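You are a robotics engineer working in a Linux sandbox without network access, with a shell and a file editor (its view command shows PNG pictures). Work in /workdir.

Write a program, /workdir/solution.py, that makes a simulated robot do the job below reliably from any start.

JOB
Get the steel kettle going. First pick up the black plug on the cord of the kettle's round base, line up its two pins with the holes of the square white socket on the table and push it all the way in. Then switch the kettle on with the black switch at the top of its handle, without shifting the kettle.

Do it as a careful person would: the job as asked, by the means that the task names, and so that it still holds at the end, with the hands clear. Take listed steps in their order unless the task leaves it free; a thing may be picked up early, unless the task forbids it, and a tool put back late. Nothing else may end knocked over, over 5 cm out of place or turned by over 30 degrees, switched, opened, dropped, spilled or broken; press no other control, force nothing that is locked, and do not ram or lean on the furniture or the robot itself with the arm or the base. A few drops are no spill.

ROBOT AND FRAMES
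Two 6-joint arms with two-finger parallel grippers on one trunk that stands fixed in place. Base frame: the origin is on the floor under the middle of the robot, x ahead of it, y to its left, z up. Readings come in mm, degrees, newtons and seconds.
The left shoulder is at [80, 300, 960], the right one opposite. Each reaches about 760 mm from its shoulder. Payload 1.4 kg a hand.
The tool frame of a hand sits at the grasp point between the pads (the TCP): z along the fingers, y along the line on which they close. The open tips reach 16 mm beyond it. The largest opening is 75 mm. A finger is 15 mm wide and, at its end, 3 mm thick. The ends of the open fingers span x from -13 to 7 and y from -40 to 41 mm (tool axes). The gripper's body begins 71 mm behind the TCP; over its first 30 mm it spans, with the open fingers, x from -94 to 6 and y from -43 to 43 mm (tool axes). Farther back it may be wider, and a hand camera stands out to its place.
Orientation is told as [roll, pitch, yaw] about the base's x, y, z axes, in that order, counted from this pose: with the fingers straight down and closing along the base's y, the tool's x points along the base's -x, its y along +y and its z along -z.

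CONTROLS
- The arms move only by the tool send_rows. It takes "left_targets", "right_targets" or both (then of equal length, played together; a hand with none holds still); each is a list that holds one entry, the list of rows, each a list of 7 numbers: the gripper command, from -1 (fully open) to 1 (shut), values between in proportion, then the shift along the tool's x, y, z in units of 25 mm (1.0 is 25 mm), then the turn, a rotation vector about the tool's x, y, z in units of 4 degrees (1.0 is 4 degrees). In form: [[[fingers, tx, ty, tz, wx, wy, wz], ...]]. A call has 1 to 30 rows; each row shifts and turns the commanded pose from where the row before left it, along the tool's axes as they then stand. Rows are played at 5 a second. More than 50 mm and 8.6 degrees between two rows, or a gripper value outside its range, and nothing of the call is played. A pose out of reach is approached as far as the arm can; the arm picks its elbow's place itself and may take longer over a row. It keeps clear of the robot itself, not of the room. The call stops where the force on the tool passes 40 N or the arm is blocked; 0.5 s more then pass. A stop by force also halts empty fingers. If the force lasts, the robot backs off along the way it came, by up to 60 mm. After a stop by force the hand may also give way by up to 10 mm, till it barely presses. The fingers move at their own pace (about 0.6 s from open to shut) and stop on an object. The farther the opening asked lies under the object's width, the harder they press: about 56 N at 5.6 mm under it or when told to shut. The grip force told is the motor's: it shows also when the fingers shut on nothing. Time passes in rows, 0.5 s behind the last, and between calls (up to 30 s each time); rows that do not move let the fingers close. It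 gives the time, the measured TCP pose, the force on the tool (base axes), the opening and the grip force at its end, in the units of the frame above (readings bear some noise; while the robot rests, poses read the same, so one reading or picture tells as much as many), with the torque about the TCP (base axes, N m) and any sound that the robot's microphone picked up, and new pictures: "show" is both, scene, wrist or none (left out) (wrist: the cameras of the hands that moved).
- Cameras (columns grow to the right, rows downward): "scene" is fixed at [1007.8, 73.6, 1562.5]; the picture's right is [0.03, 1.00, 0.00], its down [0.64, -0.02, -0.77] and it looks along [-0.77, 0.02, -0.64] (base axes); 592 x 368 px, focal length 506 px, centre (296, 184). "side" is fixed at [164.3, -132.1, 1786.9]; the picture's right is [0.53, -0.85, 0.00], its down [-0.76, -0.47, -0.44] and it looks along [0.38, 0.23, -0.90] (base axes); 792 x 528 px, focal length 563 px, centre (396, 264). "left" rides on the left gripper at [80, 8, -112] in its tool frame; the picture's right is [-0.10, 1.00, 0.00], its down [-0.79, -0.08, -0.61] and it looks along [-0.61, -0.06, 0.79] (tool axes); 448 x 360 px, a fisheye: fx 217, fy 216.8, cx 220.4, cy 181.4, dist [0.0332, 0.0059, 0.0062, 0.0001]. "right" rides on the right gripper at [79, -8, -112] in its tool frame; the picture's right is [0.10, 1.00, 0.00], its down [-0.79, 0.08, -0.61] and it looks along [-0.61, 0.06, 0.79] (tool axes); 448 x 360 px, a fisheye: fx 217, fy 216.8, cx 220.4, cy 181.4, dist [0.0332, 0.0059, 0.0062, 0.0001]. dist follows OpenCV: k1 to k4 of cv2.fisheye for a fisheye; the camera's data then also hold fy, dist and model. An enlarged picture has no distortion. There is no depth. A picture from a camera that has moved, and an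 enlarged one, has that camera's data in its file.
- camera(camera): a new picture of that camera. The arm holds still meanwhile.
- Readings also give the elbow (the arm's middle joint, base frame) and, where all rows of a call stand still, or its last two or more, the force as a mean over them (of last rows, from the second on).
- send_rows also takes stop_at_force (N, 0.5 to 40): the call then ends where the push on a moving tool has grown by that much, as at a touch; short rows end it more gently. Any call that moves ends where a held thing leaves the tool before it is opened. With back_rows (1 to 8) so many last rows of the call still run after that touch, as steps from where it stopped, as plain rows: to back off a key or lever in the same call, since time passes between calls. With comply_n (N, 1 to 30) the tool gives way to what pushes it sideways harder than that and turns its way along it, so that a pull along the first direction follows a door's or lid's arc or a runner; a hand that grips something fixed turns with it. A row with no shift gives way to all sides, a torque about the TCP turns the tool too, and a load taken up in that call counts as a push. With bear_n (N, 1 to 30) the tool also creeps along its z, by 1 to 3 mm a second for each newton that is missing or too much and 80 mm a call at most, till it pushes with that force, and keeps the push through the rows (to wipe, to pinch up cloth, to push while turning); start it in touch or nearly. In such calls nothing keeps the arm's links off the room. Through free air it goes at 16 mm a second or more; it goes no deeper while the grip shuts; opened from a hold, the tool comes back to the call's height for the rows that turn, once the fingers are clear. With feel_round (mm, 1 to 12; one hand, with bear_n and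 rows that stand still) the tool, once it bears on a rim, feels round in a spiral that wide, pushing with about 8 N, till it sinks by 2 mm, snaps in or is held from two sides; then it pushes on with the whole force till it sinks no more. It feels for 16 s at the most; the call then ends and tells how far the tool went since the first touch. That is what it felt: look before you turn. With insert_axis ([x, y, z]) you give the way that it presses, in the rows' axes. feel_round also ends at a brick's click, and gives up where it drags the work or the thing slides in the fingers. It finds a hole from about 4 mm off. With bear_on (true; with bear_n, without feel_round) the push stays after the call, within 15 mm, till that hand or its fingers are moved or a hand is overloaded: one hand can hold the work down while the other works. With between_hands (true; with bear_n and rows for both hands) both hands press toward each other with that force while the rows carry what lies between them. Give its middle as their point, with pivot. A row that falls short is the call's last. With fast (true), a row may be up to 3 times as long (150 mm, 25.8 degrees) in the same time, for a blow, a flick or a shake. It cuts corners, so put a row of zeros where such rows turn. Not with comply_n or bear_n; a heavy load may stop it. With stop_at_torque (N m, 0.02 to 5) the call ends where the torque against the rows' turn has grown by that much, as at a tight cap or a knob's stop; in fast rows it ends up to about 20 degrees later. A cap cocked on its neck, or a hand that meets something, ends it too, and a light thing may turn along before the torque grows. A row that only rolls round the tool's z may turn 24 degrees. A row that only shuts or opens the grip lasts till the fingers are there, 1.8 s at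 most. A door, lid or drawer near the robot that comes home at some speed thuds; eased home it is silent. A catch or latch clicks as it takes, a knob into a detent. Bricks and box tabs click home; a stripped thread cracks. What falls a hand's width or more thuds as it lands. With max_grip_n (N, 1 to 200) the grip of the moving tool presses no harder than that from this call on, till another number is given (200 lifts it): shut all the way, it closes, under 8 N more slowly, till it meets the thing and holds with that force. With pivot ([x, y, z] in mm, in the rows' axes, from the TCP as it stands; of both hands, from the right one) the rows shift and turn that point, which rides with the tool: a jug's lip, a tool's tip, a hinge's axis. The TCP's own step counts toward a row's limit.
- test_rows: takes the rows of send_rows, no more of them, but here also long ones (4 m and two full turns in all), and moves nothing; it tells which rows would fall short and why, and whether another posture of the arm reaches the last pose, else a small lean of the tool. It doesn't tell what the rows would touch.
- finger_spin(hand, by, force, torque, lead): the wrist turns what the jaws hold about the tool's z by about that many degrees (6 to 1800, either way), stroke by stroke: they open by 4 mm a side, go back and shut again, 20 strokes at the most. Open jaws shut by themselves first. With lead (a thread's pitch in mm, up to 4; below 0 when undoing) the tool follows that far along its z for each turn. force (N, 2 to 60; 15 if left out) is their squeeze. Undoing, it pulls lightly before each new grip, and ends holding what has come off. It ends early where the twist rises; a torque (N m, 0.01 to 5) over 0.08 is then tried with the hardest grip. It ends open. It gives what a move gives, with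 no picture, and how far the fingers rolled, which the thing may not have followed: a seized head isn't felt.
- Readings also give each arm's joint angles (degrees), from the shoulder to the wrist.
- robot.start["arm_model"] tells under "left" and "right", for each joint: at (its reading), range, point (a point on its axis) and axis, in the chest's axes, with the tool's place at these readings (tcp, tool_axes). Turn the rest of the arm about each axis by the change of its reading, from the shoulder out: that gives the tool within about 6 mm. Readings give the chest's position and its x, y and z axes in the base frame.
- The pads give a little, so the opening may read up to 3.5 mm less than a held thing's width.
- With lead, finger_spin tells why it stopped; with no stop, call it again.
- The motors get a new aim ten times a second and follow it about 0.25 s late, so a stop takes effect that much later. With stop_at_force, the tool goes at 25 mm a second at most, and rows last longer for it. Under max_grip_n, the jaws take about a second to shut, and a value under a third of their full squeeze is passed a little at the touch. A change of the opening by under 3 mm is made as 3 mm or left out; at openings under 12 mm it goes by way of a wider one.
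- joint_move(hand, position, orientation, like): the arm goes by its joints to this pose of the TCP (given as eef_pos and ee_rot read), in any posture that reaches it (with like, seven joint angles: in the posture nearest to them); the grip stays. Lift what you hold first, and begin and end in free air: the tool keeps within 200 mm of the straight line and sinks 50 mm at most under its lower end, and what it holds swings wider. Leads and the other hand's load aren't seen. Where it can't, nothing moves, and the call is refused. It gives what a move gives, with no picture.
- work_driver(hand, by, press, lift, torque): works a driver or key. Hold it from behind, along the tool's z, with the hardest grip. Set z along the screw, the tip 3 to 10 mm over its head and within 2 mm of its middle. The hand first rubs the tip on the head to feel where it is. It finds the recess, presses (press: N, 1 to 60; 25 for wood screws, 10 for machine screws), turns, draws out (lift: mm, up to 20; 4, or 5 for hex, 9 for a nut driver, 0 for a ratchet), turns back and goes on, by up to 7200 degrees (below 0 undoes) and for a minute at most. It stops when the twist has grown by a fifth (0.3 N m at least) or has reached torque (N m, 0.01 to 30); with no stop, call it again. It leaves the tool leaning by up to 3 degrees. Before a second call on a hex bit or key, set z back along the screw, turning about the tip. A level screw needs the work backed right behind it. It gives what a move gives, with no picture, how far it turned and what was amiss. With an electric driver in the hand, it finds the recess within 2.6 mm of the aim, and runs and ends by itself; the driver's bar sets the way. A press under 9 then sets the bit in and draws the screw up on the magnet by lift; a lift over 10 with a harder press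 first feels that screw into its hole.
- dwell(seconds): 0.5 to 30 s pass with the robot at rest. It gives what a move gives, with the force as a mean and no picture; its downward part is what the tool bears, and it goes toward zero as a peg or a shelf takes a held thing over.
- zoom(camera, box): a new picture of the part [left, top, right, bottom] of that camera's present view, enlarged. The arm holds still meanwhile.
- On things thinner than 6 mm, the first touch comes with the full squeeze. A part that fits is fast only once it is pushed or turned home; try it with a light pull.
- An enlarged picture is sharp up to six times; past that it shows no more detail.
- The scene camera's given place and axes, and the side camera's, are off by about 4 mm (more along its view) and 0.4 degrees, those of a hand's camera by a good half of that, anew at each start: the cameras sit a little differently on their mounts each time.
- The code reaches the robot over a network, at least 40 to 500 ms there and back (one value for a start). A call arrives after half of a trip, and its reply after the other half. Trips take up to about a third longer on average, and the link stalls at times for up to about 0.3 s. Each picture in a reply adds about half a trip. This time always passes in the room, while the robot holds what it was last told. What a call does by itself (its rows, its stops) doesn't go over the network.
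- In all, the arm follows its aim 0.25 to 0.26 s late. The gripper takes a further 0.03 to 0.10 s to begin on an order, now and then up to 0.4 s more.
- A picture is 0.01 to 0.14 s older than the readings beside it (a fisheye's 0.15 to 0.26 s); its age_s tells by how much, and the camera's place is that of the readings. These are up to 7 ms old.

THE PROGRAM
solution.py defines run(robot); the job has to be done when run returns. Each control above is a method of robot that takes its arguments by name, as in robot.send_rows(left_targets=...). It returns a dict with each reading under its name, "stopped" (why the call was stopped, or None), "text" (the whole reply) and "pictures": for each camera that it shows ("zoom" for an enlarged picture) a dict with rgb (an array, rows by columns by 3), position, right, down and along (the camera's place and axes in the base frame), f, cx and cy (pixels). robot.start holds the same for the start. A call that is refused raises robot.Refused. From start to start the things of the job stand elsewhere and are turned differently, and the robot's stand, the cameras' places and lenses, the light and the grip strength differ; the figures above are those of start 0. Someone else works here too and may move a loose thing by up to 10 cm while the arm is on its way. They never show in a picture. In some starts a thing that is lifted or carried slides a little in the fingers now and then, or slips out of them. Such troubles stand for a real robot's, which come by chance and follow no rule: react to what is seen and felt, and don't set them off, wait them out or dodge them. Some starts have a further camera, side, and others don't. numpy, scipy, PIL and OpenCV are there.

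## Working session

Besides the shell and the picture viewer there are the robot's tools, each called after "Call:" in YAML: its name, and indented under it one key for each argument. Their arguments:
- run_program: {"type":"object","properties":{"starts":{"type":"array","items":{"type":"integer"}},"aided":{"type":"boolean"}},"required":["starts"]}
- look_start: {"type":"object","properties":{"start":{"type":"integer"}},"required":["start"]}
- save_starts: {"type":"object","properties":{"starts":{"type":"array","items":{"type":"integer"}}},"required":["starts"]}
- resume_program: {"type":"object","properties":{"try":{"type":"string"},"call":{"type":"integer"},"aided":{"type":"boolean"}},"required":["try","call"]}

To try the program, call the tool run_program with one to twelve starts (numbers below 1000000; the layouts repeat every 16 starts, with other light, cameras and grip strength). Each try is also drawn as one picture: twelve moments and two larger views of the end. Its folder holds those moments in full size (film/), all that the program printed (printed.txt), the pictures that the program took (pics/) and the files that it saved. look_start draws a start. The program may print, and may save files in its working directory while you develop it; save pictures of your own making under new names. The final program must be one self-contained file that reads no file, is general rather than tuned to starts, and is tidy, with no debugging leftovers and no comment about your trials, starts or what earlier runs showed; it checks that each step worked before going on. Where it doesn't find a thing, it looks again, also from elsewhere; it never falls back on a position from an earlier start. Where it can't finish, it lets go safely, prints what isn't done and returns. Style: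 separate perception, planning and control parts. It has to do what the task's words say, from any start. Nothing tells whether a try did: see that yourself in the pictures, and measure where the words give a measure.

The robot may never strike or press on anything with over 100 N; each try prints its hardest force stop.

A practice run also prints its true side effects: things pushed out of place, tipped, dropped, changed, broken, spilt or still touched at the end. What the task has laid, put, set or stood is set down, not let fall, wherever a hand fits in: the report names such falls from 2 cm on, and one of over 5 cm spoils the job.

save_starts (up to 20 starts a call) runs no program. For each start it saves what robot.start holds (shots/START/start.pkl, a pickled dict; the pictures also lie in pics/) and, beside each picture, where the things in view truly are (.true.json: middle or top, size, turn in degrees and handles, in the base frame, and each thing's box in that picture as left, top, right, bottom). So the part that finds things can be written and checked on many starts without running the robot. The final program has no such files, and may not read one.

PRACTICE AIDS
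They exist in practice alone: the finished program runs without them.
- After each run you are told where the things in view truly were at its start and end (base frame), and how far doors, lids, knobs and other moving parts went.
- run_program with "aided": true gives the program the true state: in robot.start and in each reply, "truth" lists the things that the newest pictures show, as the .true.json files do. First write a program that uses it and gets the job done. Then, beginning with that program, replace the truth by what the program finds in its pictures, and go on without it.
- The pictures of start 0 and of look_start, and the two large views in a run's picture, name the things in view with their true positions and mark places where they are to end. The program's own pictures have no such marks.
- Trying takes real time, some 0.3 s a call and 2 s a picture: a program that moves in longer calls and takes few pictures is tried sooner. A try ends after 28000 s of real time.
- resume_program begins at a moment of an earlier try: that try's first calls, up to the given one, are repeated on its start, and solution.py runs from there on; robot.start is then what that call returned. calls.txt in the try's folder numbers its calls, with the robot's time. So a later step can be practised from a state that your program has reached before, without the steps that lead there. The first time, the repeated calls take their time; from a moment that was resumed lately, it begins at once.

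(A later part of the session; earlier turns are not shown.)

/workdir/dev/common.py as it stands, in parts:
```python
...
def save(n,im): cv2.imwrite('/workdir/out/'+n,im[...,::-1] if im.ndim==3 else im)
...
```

Call:
run_program:
  starts: [1144,1161,1178,1195,1212,1229,1246,1263]

```text
start 1144: the program ran to its end; ended at 164 s after 114 calls; force stops 0; side effects: none; picture: runs/029_start1144/film.png
truly, at the start (base frame, mm): kettle base plug middle [325.0, 227.0, 741.0], turned -177.0 degrees; socket middle [467.0, -42.0, 746.0], turned -135.0 degrees; kettle switch middle [508.0, 270.0, 922.0], turned to -0.0 degrees (shut 0.0, open 12.0); kettle lid middle [440.0, 338.0, 923.0], turned to -0.0 degrees (shut 0.0, open 85.0); steel kettle middle [454.0, 324.0, 831.0], turned -45.0 degrees; teaspoon middle [253.0, 284.0, 727.0], turned -129.0 degrees; kettle base cord middle [367.0, 209.0, 732.0]; kettle base middle [438.0, 339.0, 733.0], turned -135.0 degrees; sponge middle [202.0, 159.0, 736.0]; small purple bottle cap middle [499.0, 506.0, 786.0], turned -135.0 degrees; small purple bottle middle [499.0, 506.0, 755.0], turned -135.0 degrees; small blue stapler arm middle [633.0, 273.0, 741.0], turned to -0.0 degrees (shut 0.0, open 13.0); small blue stapler middle [633.0, 272.0, 730.0], turned -100.0 degrees; sugar box lid middle [598.0, 81.0, 786.0], turned -127.0 degrees; sugar box middle [598.0, 81.0, 754.0], turned -127.0 degrees; black mesh pen cup middle [711.0, 194.0, 769.0], turned -135.0 degrees
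truly, at the end (base frame, mm): kettle base plug middle [467.0, -43.0, 760.0], turned -135.0 degrees; socket middle [467.0, -42.0, 746.0], turned -135.0 degrees; kettle switch middle [507.0, 271.0, 917.0], turned to 12.0 degrees (shut 0.0, open 12.0); kettle lid middle [441.0, 338.0, 923.0], turned to -0.0 degrees (shut 0.0, open 85.0); sponge middle [202.0, 159.0, 736.0]; kettle base cord middle [435.0, 112.0, 733.0]; steel kettle middle [454.0, 324.0, 831.0], turned -45.0 degrees; teaspoon middle [253.0, 284.0, 727.0], turned -129.0 degrees; sugar box lid middle [598.0, 81.0, 786.0], turned -127.0 degrees; kettle base middle [439.0, 339.0, 733.0], turned -135.0 degrees; sugar box middle [598.0, 81.0, 754.0], turned -127.0 degrees
truly, parts that move: kettle switch turns from 0 (shut) to 12 (open) degrees: -0 at the start, -0 to 12 on the way, 12 at the end; kettle lid turns from 0 (shut) to 85 (open) degrees: -0 at the start, -0 to -0 on the way, -0 at the end; small blue stapler arm turns from 0 (shut) to 13 (open) degrees: -0 at the start, -0 to -0 on the way, -0 at the end
The plug is in and the kettle's lamp is lit.

start 1161: the program ran to its end; ended at 192 s after 135 calls; force stops 0; side effects: none; picture: runs/029_start1161/film.png
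truly, at the start (base frame, mm): kettle base plug middle [362.0, 243.0, 741.0], turned -33.0 degrees; socket middle [467.0, -42.0, 746.0], turned -135.0 degrees; kettle switch middle [508.0, 270.0, 922.0], turned to -0.0 degrees (shut 0.0, open 12.0); kettle lid middle [440.0, 338.0, 923.0], turned to -0.0 degrees (shut 0.0, open 85.0); steel kettle middle [454.0, 324.0, 831.0], turned -45.0 degrees; teaspoon middle [253.0, 284.0, 727.0], turned -129.0 degrees; kettle base cord middle [355.0, 180.0, 749.0]; kettle base middle [438.0, 339.0, 733.0], turned -135.0 degrees; sponge middle [202.0, 159.0, 736.0]; small purple bottle cap middle [499.0, 506.0, 786.0], turned -135.0 degrees; small purple bottle middle [499.0, 506.0, 755.0], turned -135.0 degrees; small blue stapler arm middle [633.0, 273.0, 741.0], turned to -0.0 degrees (shut 0.0, open 13.0); small blue stapler middle [633.0, 272.0, 730.0], turned -100.0 degrees; sugar box lid middle [598.0, 81.0, 786.0], turned -127.0 degrees; sugar box middle [598.0, 81.0, 754.0], turned -127.0 degrees; black mesh pen cup middle [711.0, 194.0, 769.0], turned -135.0 degrees
truly, at the end (base frame, mm): kettle base plug middle [467.0, -43.0, 760.0], turned -135.0 degrees; socket middle [467.0, -42.0, 746.0], turned -135.0 degrees; kettle switch middle [508.0, 271.0, 917.0], turned to 12.0 degrees (shut 0.0, open 12.0); kettle lid middle [441.0, 338.0, 923.0], turned to -0.0 degrees (shut 0.0, open 85.0); sponge middle [202.0, 159.0, 736.0]; kettle base cord middle [412.0, 102.0, 739.0]; teaspoon middle [253.0, 284.0, 727.0], turned -129.0 degrees; steel kettle middle [454.0, 323.0, 831.0], turned -44.0 degrees; kettle base middle [439.0, 339.0, 733.0], turned -134.0 degrees; sugar box lid middle [598.0, 81.0, 786.0],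 turned -127.0 degrees; sugar box middle [598.0, 81.0, 754.0], turned -127.0 degrees
truly, parts that move: kettle switch turns from 0 (shut) to 12 (open) degrees: -0 at the start, -0 to 12 on the way, 12 at the end; kettle lid turns from 0 (shut) to 85 (open) degrees: -0 at the start, -0 to -0 on the way, -0 at the end; small blue stapler arm turns from 0 (shut) to 13 (open) degrees: -0 at the start, -0 to -0 on the way, -0 at the end
The plug is in and the kettle's lamp is lit.

start 1178: the program ran to its end; ended at 166 s after 113 calls; force stops 0; side effects: none; picture: runs/029_start1178/film.png
truly, at the start (base frame, mm): kettle base plug middle [336.0, 227.0, 741.0], turned -86.0 degrees; socket middle [431.0, -7.0, 746.0], turned -135.0 degrees; kettle switch middle [472.0, 305.0, 922.0], turned to -0.0 degrees (shut 0.0, open 12.0); kettle lid middle [405.0, 374.0, 923.0], turned to -0.0 degrees (shut 0.0, open 85.0); steel kettle middle [418.0, 359.0, 831.0], turned -45.0 degrees; small blue stapler arm middle [598.0, 308.0, 741.0], turned to -0.0 degrees (shut 0.0, open 13.0); small blue stapler middle [598.0, 308.0, 730.0], turned -100.0 degrees; kettle base middle [403.0, 375.0, 733.0], turned -135.0 degrees; sugar box lid middle [562.0, 117.0, 786.0], turned -127.0 degrees; black mesh pen cup middle [675.0, 230.0, 769.0], turned -135.0 degrees; sugar box middle [562.0, 117.0, 754.0], turned -127.0 degrees; kettle base cord middle [346.0, 208.0, 729.0]; small pink-lidded box lid middle [700.0, 403.0, 761.0], turned -163.0 degrees; small pink-lidded box middle [700.0, 403.0, 741.0], turned -163.0 degrees; teaspoon middle [218.0, 320.0, 727.0], turned -129.0 degrees; patterned mug middle [620.0, 585.0, 763.0], turned -20.0 degrees
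truly, at the end (base frame, mm): kettle base plug middle [431.0, -7.0, 760.0], turned -135.0 degrees; socket middle [431.0, -7.0, 746.0], turned -135.0 degrees; kettle switch middle [472.0, 306.0, 917.0], turned to 12.0 degrees (shut 0.0, open 12.0); kettle lid middle [405.0, 373.0, 923.0], turned to -0.0 degrees (shut 0.0, open 85.0); kettle base cord middle [386.0, 141.0, 733.0]; sponge middle [166.0, 194.0, 736.0]; steel kettle middle [419.0, 359.0, 831.0], turned -45.0 degrees; sugar box lid middle [562.0, 117.0, 786.0], turned -127.0 degrees; teaspoon middle [218.0, 320.0, 727.0], turned -129.0 degrees; sugar box middle [562.0, 117.0, 754.0], turned -127.0 degrees; kettle base middle [403.0, 374.0, 733.0], turned -135.0 degrees
truly, parts that move: kettle switch turns from 0 (shut) to 12 (open) degrees: -0 at the start, -0 to 12 on the way, 12 at the end; kettle lid turns from 0 (shut) to 85 (open) degrees: -0 at the start, -0 to -0 on the way, -0 at the end; small blue stapler arm turns from 0 (shut) to 13 (open) degrees: -0 at the start, -0 to -0 on the way, -0 at the end
The plug is in and the kettle's lamp is lit.

start 1195: the program ran to its end; ended at 181 s after 115 calls; force stops 0; side effects: none; picture: runs/029_start1195/film.png
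truly, at the start (base frame, mm): kettle base plug middle [368.0, 229.0, 741.0], turned -17.0 degrees; socket middle [467.0, -42.0, 746.0], turned -135.0 degrees; kettle switch middle [508.0, 270.0, 922.0], turned to -0.0 degrees (shut 0.0, open 12.0); kettle lid middle [440.0, 338.0, 923.0], turned to -0.0 degrees (shut 0.0, open 85.0); steel kettle middle [454.0, 324.0, 831.0], turned -45.0 degrees; teaspoon middle [253.0, 284.0, 727.0], turned -129.0 degrees; kettle base cord middle [379.0, 168.0, 744.0]; kettle base middle [438.0, 339.0, 733.0], turned -135.0 degrees; sponge middle [202.0, 159.0, 736.0]; small purple bottle cap middle [499.0, 506.0, 786.0], turned -135.0 degrees; small purple bottle middle [499.0, 506.0, 755.0], turned -135.0 degrees; small blue stapler arm middle [633.0, 273.0, 741.0], turned to -0.0 degrees (shut 0.0, open 13.0); small blue stapler middle [633.0, 272.0, 730.0], turned -100.0 degrees; sugar box lid middle [598.0, 81.0, 786.0], turned -127.0 degrees; sugar box middle [598.0, 81.0, 754.0], turned -127.0 degrees; black mesh pen cup middle [711.0, 194.0, 769.0], turned -135.0 degrees
truly, at the end (base frame, mm): kettle base plug middle [467.0, -42.0, 761.0], turned -135.0 degrees; socket middle [467.0, -42.0, 746.0], turned -135.0 degrees; kettle switch middle [507.0, 271.0, 917.0], turned to 12.0 degrees (shut 0.0, open 12.0); kettle lid middle [441.0, 338.0, 923.0], turned to -0.0 degrees (shut 0.0, open 85.0); sponge middle [202.0, 159.0, 736.0]; kettle base cord middle [412.0, 103.0, 739.0]; teaspoon middle [253.0, 284.0, 727.0], turned -129.0 degrees; steel kettle middle [454.0, 323.0, 831.0], turned -44.0 degrees; sugar box lid middle [598.0, 81.0, 786.0], turned -127.0 degrees; kettle base middle [438.0, 339.0, 733.0],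 turned -134.0 degrees; sugar box middle [598.0, 81.0, 754.0], turned -127.0 degrees
truly, parts that move: kettle switch turns from 0 (shut) to 12 (open) degrees: -0 at the start, -0 to 12 on the way, 12 at the end; kettle lid turns from 0 (shut) to 85 (open) degrees: -0 at the start, -0 to -0 on the way, -0 at the end; small blue stapler arm turns from 0 (shut) to 13 (open) degrees: -0 at the start, -0 to -0 on the way, -0 at the end
The plug is in and the kettle's lamp is lit.

start 1212: the program ran to its end; ended at 193 s after 105 calls; force stops 0; side effects: none; picture: runs/029_start1212/film.png
truly, at the start (base frame, mm): kettle base plug middle [402.0, 48.0, 741.0], turned 133.0 degrees; socket middle [467.0, -42.0, 746.0], turned -135.0 degrees; kettle switch middle [508.0, 270.0, 922.0], turned to -0.0 degrees (shut 0.0, open 12.0); kettle lid middle [440.0, 338.0, 923.0], turned to -0.0 degrees (shut 0.0, open 85.0); steel kettle middle [454.0, 324.0, 831.0], turned -45.0 degrees; teaspoon middle [253.0, 284.0, 727.0], turned -129.0 degrees; kettle base middle [438.0, 339.0, 733.0], turned -135.0 degrees; sponge middle [202.0, 159.0, 736.0]; kettle base cord middle [462.0, 171.0, 733.0]; small purple bottle cap middle [499.0, 506.0, 786.0], turned -135.0 degrees; small purple bottle middle [499.0, 506.0, 755.0], turned -135.0 degrees; small blue stapler arm middle [633.0, 273.0, 741.0], turned to -0.0 degrees (shut 0.0, open 13.0); small blue stapler middle [633.0, 272.0, 730.0], turned -100.0 degrees; sugar box lid middle [598.0, 81.0, 786.0], turned -127.0 degrees; sugar box middle [598.0, 81.0, 754.0], turned -127.0 degrees; black mesh pen cup middle [711.0, 194.0, 769.0], turned -135.0 degrees
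truly, at the end (base frame, mm): kettle base plug middle [467.0, -42.0, 760.0], turned -135.0 degrees; socket middle [467.0, -42.0, 746.0], turned -135.0 degrees; kettle switch middle [507.0, 271.0, 917.0], turned to 12.0 degrees (shut 0.0, open 12.0); kettle lid middle [440.0, 338.0, 923.0], turned to -0.0 degrees (shut 0.0, open 85.0); sponge middle [202.0, 159.0, 736.0]; kettle base cord middle [441.0, 128.0, 745.0]; teaspoon middle [253.0, 284.0, 727.0], turned -129.0 degrees; steel kettle middle [454.0, 324.0, 831.0], turned -45.0 degrees; kettle base middle [438.0, 339.0, 733.0], turned -135.0 degrees; sugar box lid middle [598.0, 81.0, 786.0], turned -127.0 degrees; sugar box middle [598.0, 81.0, 754.0], turned -127.0 degrees
truly, parts that move: kettle switch turns from 0 (shut) to 12 (open) degrees: -0 at the start, -0 to 12 on the way, 12 at the end; kettle lid turns from 0 (shut) to 85 (open) degrees: -0 at the start, -0 to -0 on the way, -0 at the end; small blue stapler arm turns from 0 (shut) to 13 (open) degrees: -0 at the start, -0 to -0 on the way, -0 at the end
The plug is in and the kettle's lamp is lit.

start 1229: the program ran to its end; ended at 182 s after 117 calls; force stops 0; side effects: none; picture: runs/029_start1229/film.png
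truly, at the start (base frame, mm): kettle base plug middle [293.0, 193.0, 741.0], turned -151.0 degrees; socket middle [431.0, -7.0, 746.0], turned -135.0 degrees; kettle switch middle [472.0, 305.0, 922.0], turned to -0.0 degrees (shut 0.0, open 12.0); kettle lid middle [405.0, 374.0, 923.0], turned to -0.0 degrees (shut 0.0, open 85.0); steel kettle middle [418.0, 359.0, 831.0], turned -45.0 degrees; small blue stapler arm middle [598.0, 308.0, 741.0], turned to -0.0 degrees (shut 0.0, open 13.0); small blue stapler middle [598.0, 308.0, 730.0], turned -100.0 degrees; kettle base middle [403.0, 375.0, 733.0], turned -135.0 degrees; sugar box lid middle [562.0, 117.0, 786.0], turned -127.0 degrees; kettle base cord middle [342.0, 216.0, 730.0]; black mesh pen cup middle [675.0, 230.0, 769.0], turned -135.0 degrees; sugar box middle [562.0, 117.0, 754.0], turned -127.0 degrees; small pink-lidded box lid middle [700.0, 403.0, 761.0], turned -163.0 degrees; small pink-lidded box middle [700.0, 403.0, 741.0], turned -163.0 degrees; teaspoon middle [218.0, 320.0, 727.0], turned -129.0 degrees; patterned mug middle [620.0, 585.0, 763.0], turned -20.0 degrees
truly, at the end (base frame, mm): kettle base plug middle [431.0, -7.0, 760.0], turned -135.0 degrees; socket middle [431.0, -7.0, 746.0], turned -135.0 degrees; kettle switch middle [472.0, 306.0, 917.0], turned to 12.0 degrees (shut 0.0, open 12.0); kettle lid middle [405.0, 373.0, 923.0], turned to -0.0 degrees (shut 0.0, open 85.0); kettle base cord middle [400.0, 147.0, 733.0]; sponge middle [166.0, 194.0, 736.0]; steel kettle middle [419.0, 359.0, 831.0], turned -45.0 degrees; sugar box lid middle [562.0, 117.0, 786.0], turned -127.0 degrees; teaspoon middle [218.0, 320.0, 727.0], turned -129.0 degrees; sugar box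 middle [562.0, 117.0, 754.0], turned -127.0 degrees; kettle base middle [403.0, 374.0, 733.0], turned -135.0 degrees; small blue stapler arm middle [598.0, 308.0, 741.0], turned to -0.0 degrees (shut 0.0, open 13.0); small blue stapler middle [598.0, 308.0, 730.0], turned -100.0 degrees
truly, parts that move: kettle switch turns from 0 (shut) to 12 (open) degrees: -0 at the start, -0 to 12 on the way, 12 at the end; kettle lid turns from 0 (shut) to 85 (open) degrees: -0 at the start, -0 to -0 on the way, -0 at the end; small blue stapler arm turns from 0 (shut) to 13 (open) degrees: -0 at the start, -0 to -0 on the way, -0 at the end
The plug is in and the kettle's lamp is lit.

start 1246: the program ran to its end; ended at 378 s after 185 calls; force stops 0; side effects: none; picture: runs/029_start1246/film.png
truly, at the start (base frame, mm): kettle base plug middle [394.0, 184.0, 741.0], turned 70.0 degrees; socket middle [502.0, -7.0, 746.0], turned -135.0 degrees; kettle switch middle [543.0, 305.0, 922.0], turned to -0.0 degrees (shut 0.0, open 12.0); teaspoon middle [288.0, 320.0, 727.0], turned -129.0 degrees; kettle lid middle [476.0, 374.0, 923.0], turned to -0.0 degrees (shut 0.0, open 85.0); sponge middle [237.0, 194.0, 736.0]; steel kettle middle [489.0, 359.0, 831.0], turned -45.0 degrees; kettle base middle [474.0, 375.0, 733.0], turned -135.0 degrees; kettle base cord middle [464.0, 192.0, 733.0]; small purple bottle cap middle [534.0, 541.0, 786.0], turned -135.0 degrees; small purple bottle middle [534.0, 541.0, 755.0], turned -135.0 degrees; sugar box lid middle [633.0, 117.0, 786.0], turned -127.0 degrees; small blue stapler arm middle [668.0, 308.0, 741.0], turned to -0.0 degrees (shut 0.0, open 13.0); small blue stapler middle [668.0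, 308.0, 730.0], turned -100.0 degrees; sugar box middle [633.0, 117.0, 754.0], turned -127.0 degrees
truly, at the end (base frame, mm): kettle base plug middle [502.0, -7.0, 760.0], turned -135.0 degrees; socket middle [502.0, -7.0, 746.0], turned -135.0 degrees; kettle switch middle [542.0, 306.0, 917.0], turned to 12.0 degrees (shut 0.0, open 12.0); sponge middle [237.0, 194.0, 736.0]; kettle lid middle [476.0, 374.0, 923.0], turned to -0.0 degrees (shut 0.0, open 85.0); kettle base cord middle [473.0, 152.0, 755.0]; teaspoon middle [288.0, 320.0, 727.0], turned -129.0 degrees; steel kettle middle [489.0, 359.0, 831.0], turned -45.0 degrees; sugar box lid middle [633.0, 117.0, 786.0], turned -127.0 degrees; kettle base middle [474.0, 375.0, 733.0], turned -135.0 degrees; sugar box middle [633.0, 117.0, 754.0], turned -127.0 degrees
truly, parts that move: kettle switch turns from 0 (shut) to 12 (open) degrees: -0 at the start, -0 to 12 on the way, 12 at the end; kettle lid turns from 0 (shut) to 85 (open) degrees: -0 at the start, -0 to -0 on the way, -0 at the end; small blue stapler arm turns from 0 (shut) to 13 (open) degrees: -0 at the start, -0 to -0 on the way, -0 at the end
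Plugging in broke off: stopped in row 7 (left hand): the held thing left the tool; the commanded pose is now the measured one.
The plug is in and the kettle's lamp is lit.

start 1263: the program ran to its end; ended at 199 s after 123 calls; force stops 0; side effects: none; picture: runs/029_start1263/film.png
truly, at the start (base frame, mm): kettle base plug middle [326.0, 87.0, 741.0], turned 45.0 degrees; socket middle [431.0, -7.0, 746.0], turned -135.0 degrees; kettle switch middle [472.0, 305.0, 922.0], turned to -0.0 degrees (shut 0.0, open 12.0); steel kettle middle [418.0, 359.0, 831.0], turned -45.0 degrees; kettle lid middle [405.0, 374.0, 923.0], turned to -0.0 degrees (shut 0.0, open 85.0); small blue stapler arm middle [598.0, 308.0, 741.0], turned to -0.0 degrees (shut 0.0, open 13.0); small blue stapler middle [598.0, 308.0, 730.0], turned -100.0 degrees; kettle base middle [403.0, 375.0, 733.0], turned -135.0 degrees; sugar box lid middle [562.0, 117.0, 786.0], turned -127.0 degrees; black mesh pen cup middle [675.0, 230.0, 769.0], turned -135.0 degrees; kettle base cord middle [393.0, 163.0, 730.0]; sugar box middle [562.0, 117.0, 754.0], turned -127.0 degrees; small pink-lidded box lid middle [700.0, 403.0, 761.0], turned -163.0 degrees; small pink-lidded box middle [700.0, 403.0, 741.0], turned -163.0 degrees; teaspoon middle [218.0, 320.0, 727.0], turned -129.0 degrees; patterned mug middle [620.0, 585.0, 763.0], turned -20.0 degrees
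truly, at the end (base frame, mm): kettle base plug middle [431.0, -7.0, 760.0], turned -135.0 degrees; socket middle [431.0, -7.0, 746.0], turned -135.0 degrees; kettle switch middle [471.0, 306.0, 917.0], turned to 12.0 degrees (shut 0.0, open 12.0); kettle lid middle [405.0, 374.0, 923.0], turned to -0.0 degrees (shut 0.0, open 85.0); kettle base cord middle [382.0, 140.0, 735.0]; sponge middle [166.0, 194.0, 736.0]; steel kettle middle [418.0, 359.0, 831.0], turned -45.0 degrees; sugar box lid middle [562.0, 117.0, 786.0], turned -127.0 degrees; teaspoon middle [218.0, 320.0, 727.0], turned -129.0 degrees; sugar box middle [562.0, 117.0, 754.0], turned -127.0 degrees; kettle base middle [403.0, 375.0, 733.0], turned -135.0 degrees; small blue stapler arm middle [598.0, 308.0, 741.0], turned to -0.0 degrees (shut 0.0, open 13.0)
truly, parts that move: kettle switch turns from 0 (shut) to 12 (open) degrees: -0 at the start, -0 to 12 on the way, 12 at the end; kettle lid turns from 0 (shut) to 85 (open) degrees: -0 at the start, -0 to -0 on the way, -0 at the end; small blue stapler arm turns from 0 (shut) to 13 (open) degrees: -0 at the start, -0 to -0 on the way, -0 at the end
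The plug is in and the kettle's lamp is lit.
```

```bash
cd /workdir/runs/029_start1195 && ls pics | grep png | tr '\n' ' '; echo; cut -c1-170 calls.txt | sed -n '55,120p'
```

```text
000_left.png 000_right.png 000_scene.png 000_side.png 006_left.png 007_zoom.png 009_zoom.png 012_zoom.png 014_zoom.png 017_zoom.png 019_left.png 022_zoom.png 024_zoom.png 027_zoom.png 029_zoom.png 032_zoom.png 034_zoom.png 037_zoom.png 040_zoom.png 042_zoom.png 045_zoom.png 047_zoom.png 050_zoom.png 054_zoom.png 056_zoom.png 058_zoom.png 061_zoom.png 063_zoom.png 068_zoom.png 070_zoom.png 074_zoom.png 076_zoom.png 078_zoom.png 081_zoom.png 083_zoom.png 086_zoom.png 095_zoom.png 099_zoom.png 102_zoom.png 104_zoom.png 108_zoom.png 110_zoom.png 113_zoom.png 118_zoom.png 120_zoom.png 122_zoom.png 125_zoom.png 127_zoom.png 129_zoom.png 137_zoom.png 
55 94.1 s send_rows
56 94.4 s zoom
57 96.1 s send_rows
58 97.8 s send_rows
59 98.0 s zoom
60 99.8 s send_rows
61 100.0 s zoom
62 101.9 s send_rows
63 102.1 s zoom
64 104.0 s send_rows
65 104.2 s zoom
66 106.1 s send_rows
67 106.2 s zoom
68 112.2 s send_rows
69 112.4 s zoom
70 114.6 s send_rows
71 116.3 s send_rows
72 117.9 s send_rows
73 119.4 s send_rows
74 120.9 s send_rows
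75 123.4 s send_rows
76 125.1 s send_rows
77 125.3 s zoom
78 127.9 s send_rows
79 132.0 s send_rows
80 132.2 s zoom
81 134.7 s send_rows
82 134.8 s zoom
83 138.7 s send_rows
84 138.8 s zoom
85 142.6 s send_rows
86 144.4 s send_rows
87 144.6 s zoom
88 146.5 s send_rows
89 146.7 s zoom
90 148.2 s send_rows
91 149.5 s send_rows
92 149.7 s zoom
93 151.0 s send_rows
94 153.3 s send_rows
95 155.0 s send_rows
96 155.2 s zoom
97 157.0 s send_rows
98 157.1 s zoom
99 158.9 s send_rows
100 159.0 s zoom
101 160.8 s send_rows
102 160.9 s zoom
103 162.7 s send_rows
104 162.9 s zoom
105 164.9 s send_rows
106 165.1 s zoom
107 166.8 s send_rows
108 168.5 s send_rows
109 170.1 s send_rows
110 172.6 s send_rows
111 174.9 s send_rows
112 177.1 s send_rows
113 177.4 s zoom
114 178.7 s send_rows
115 181.4 s send_rows
```

View /workdir/runs/029_start1195/film.png

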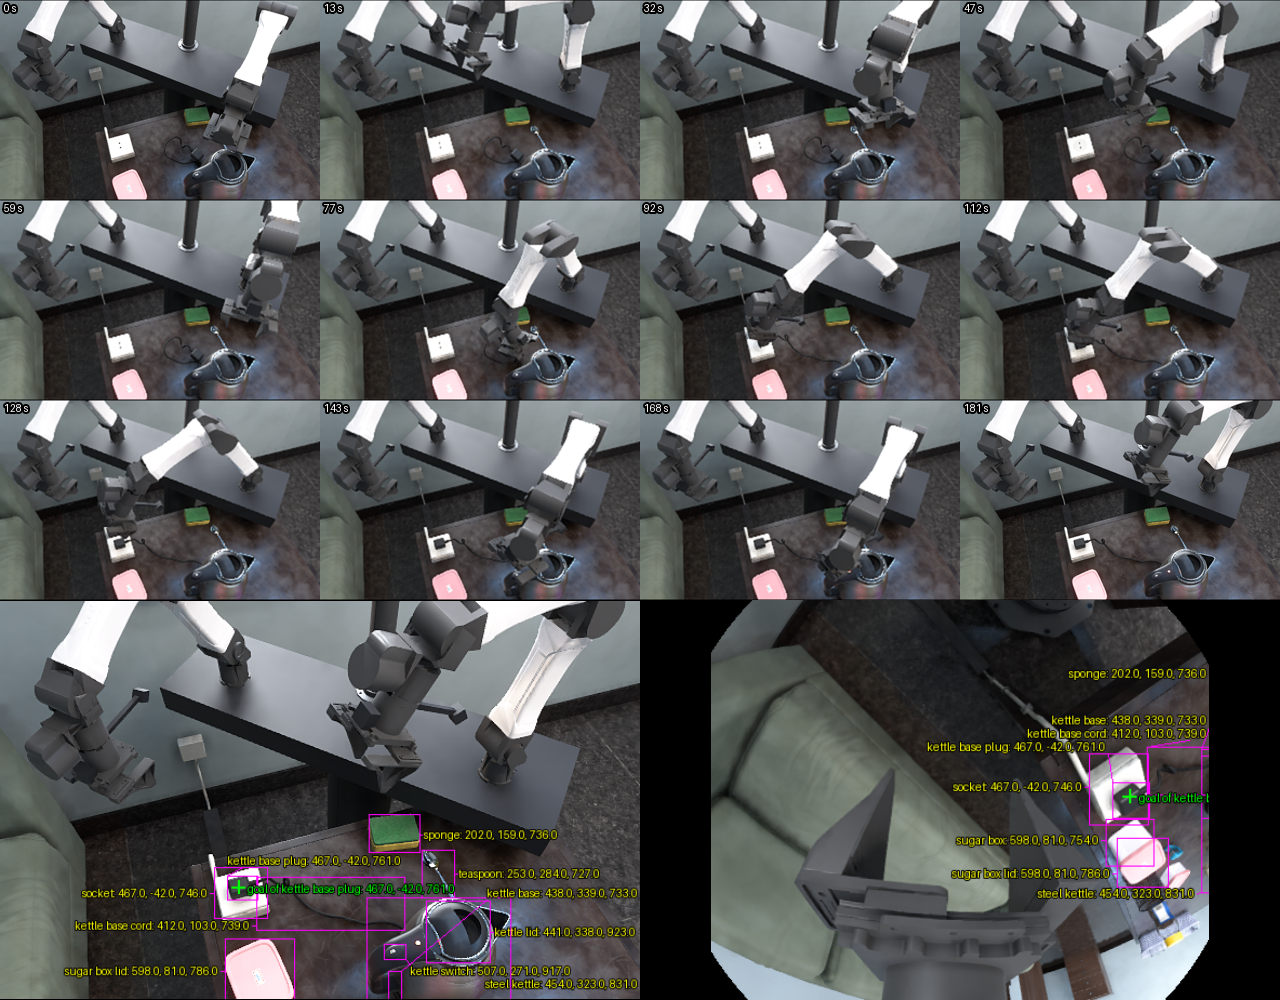

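```bash
cd /workdir/runs && python - <<'E'
from PIL import Image
import glob
a=[Image.open(f'029_start1195/pics/{n}_zoom.png').resize((420,420)) for n in ('086','095','137')]
f=Image.open('029_start1195/film.png').crop((100,830,500,950)).resize((1260,378))
W=Image.new('RGB',(1260,800))
for i,im in enumerate(a): W.paste(im,(420*i,0))
W.paste(f,(0,420)); W.save('/workdir/out/a.png')
E
```

```text
(no output)
```

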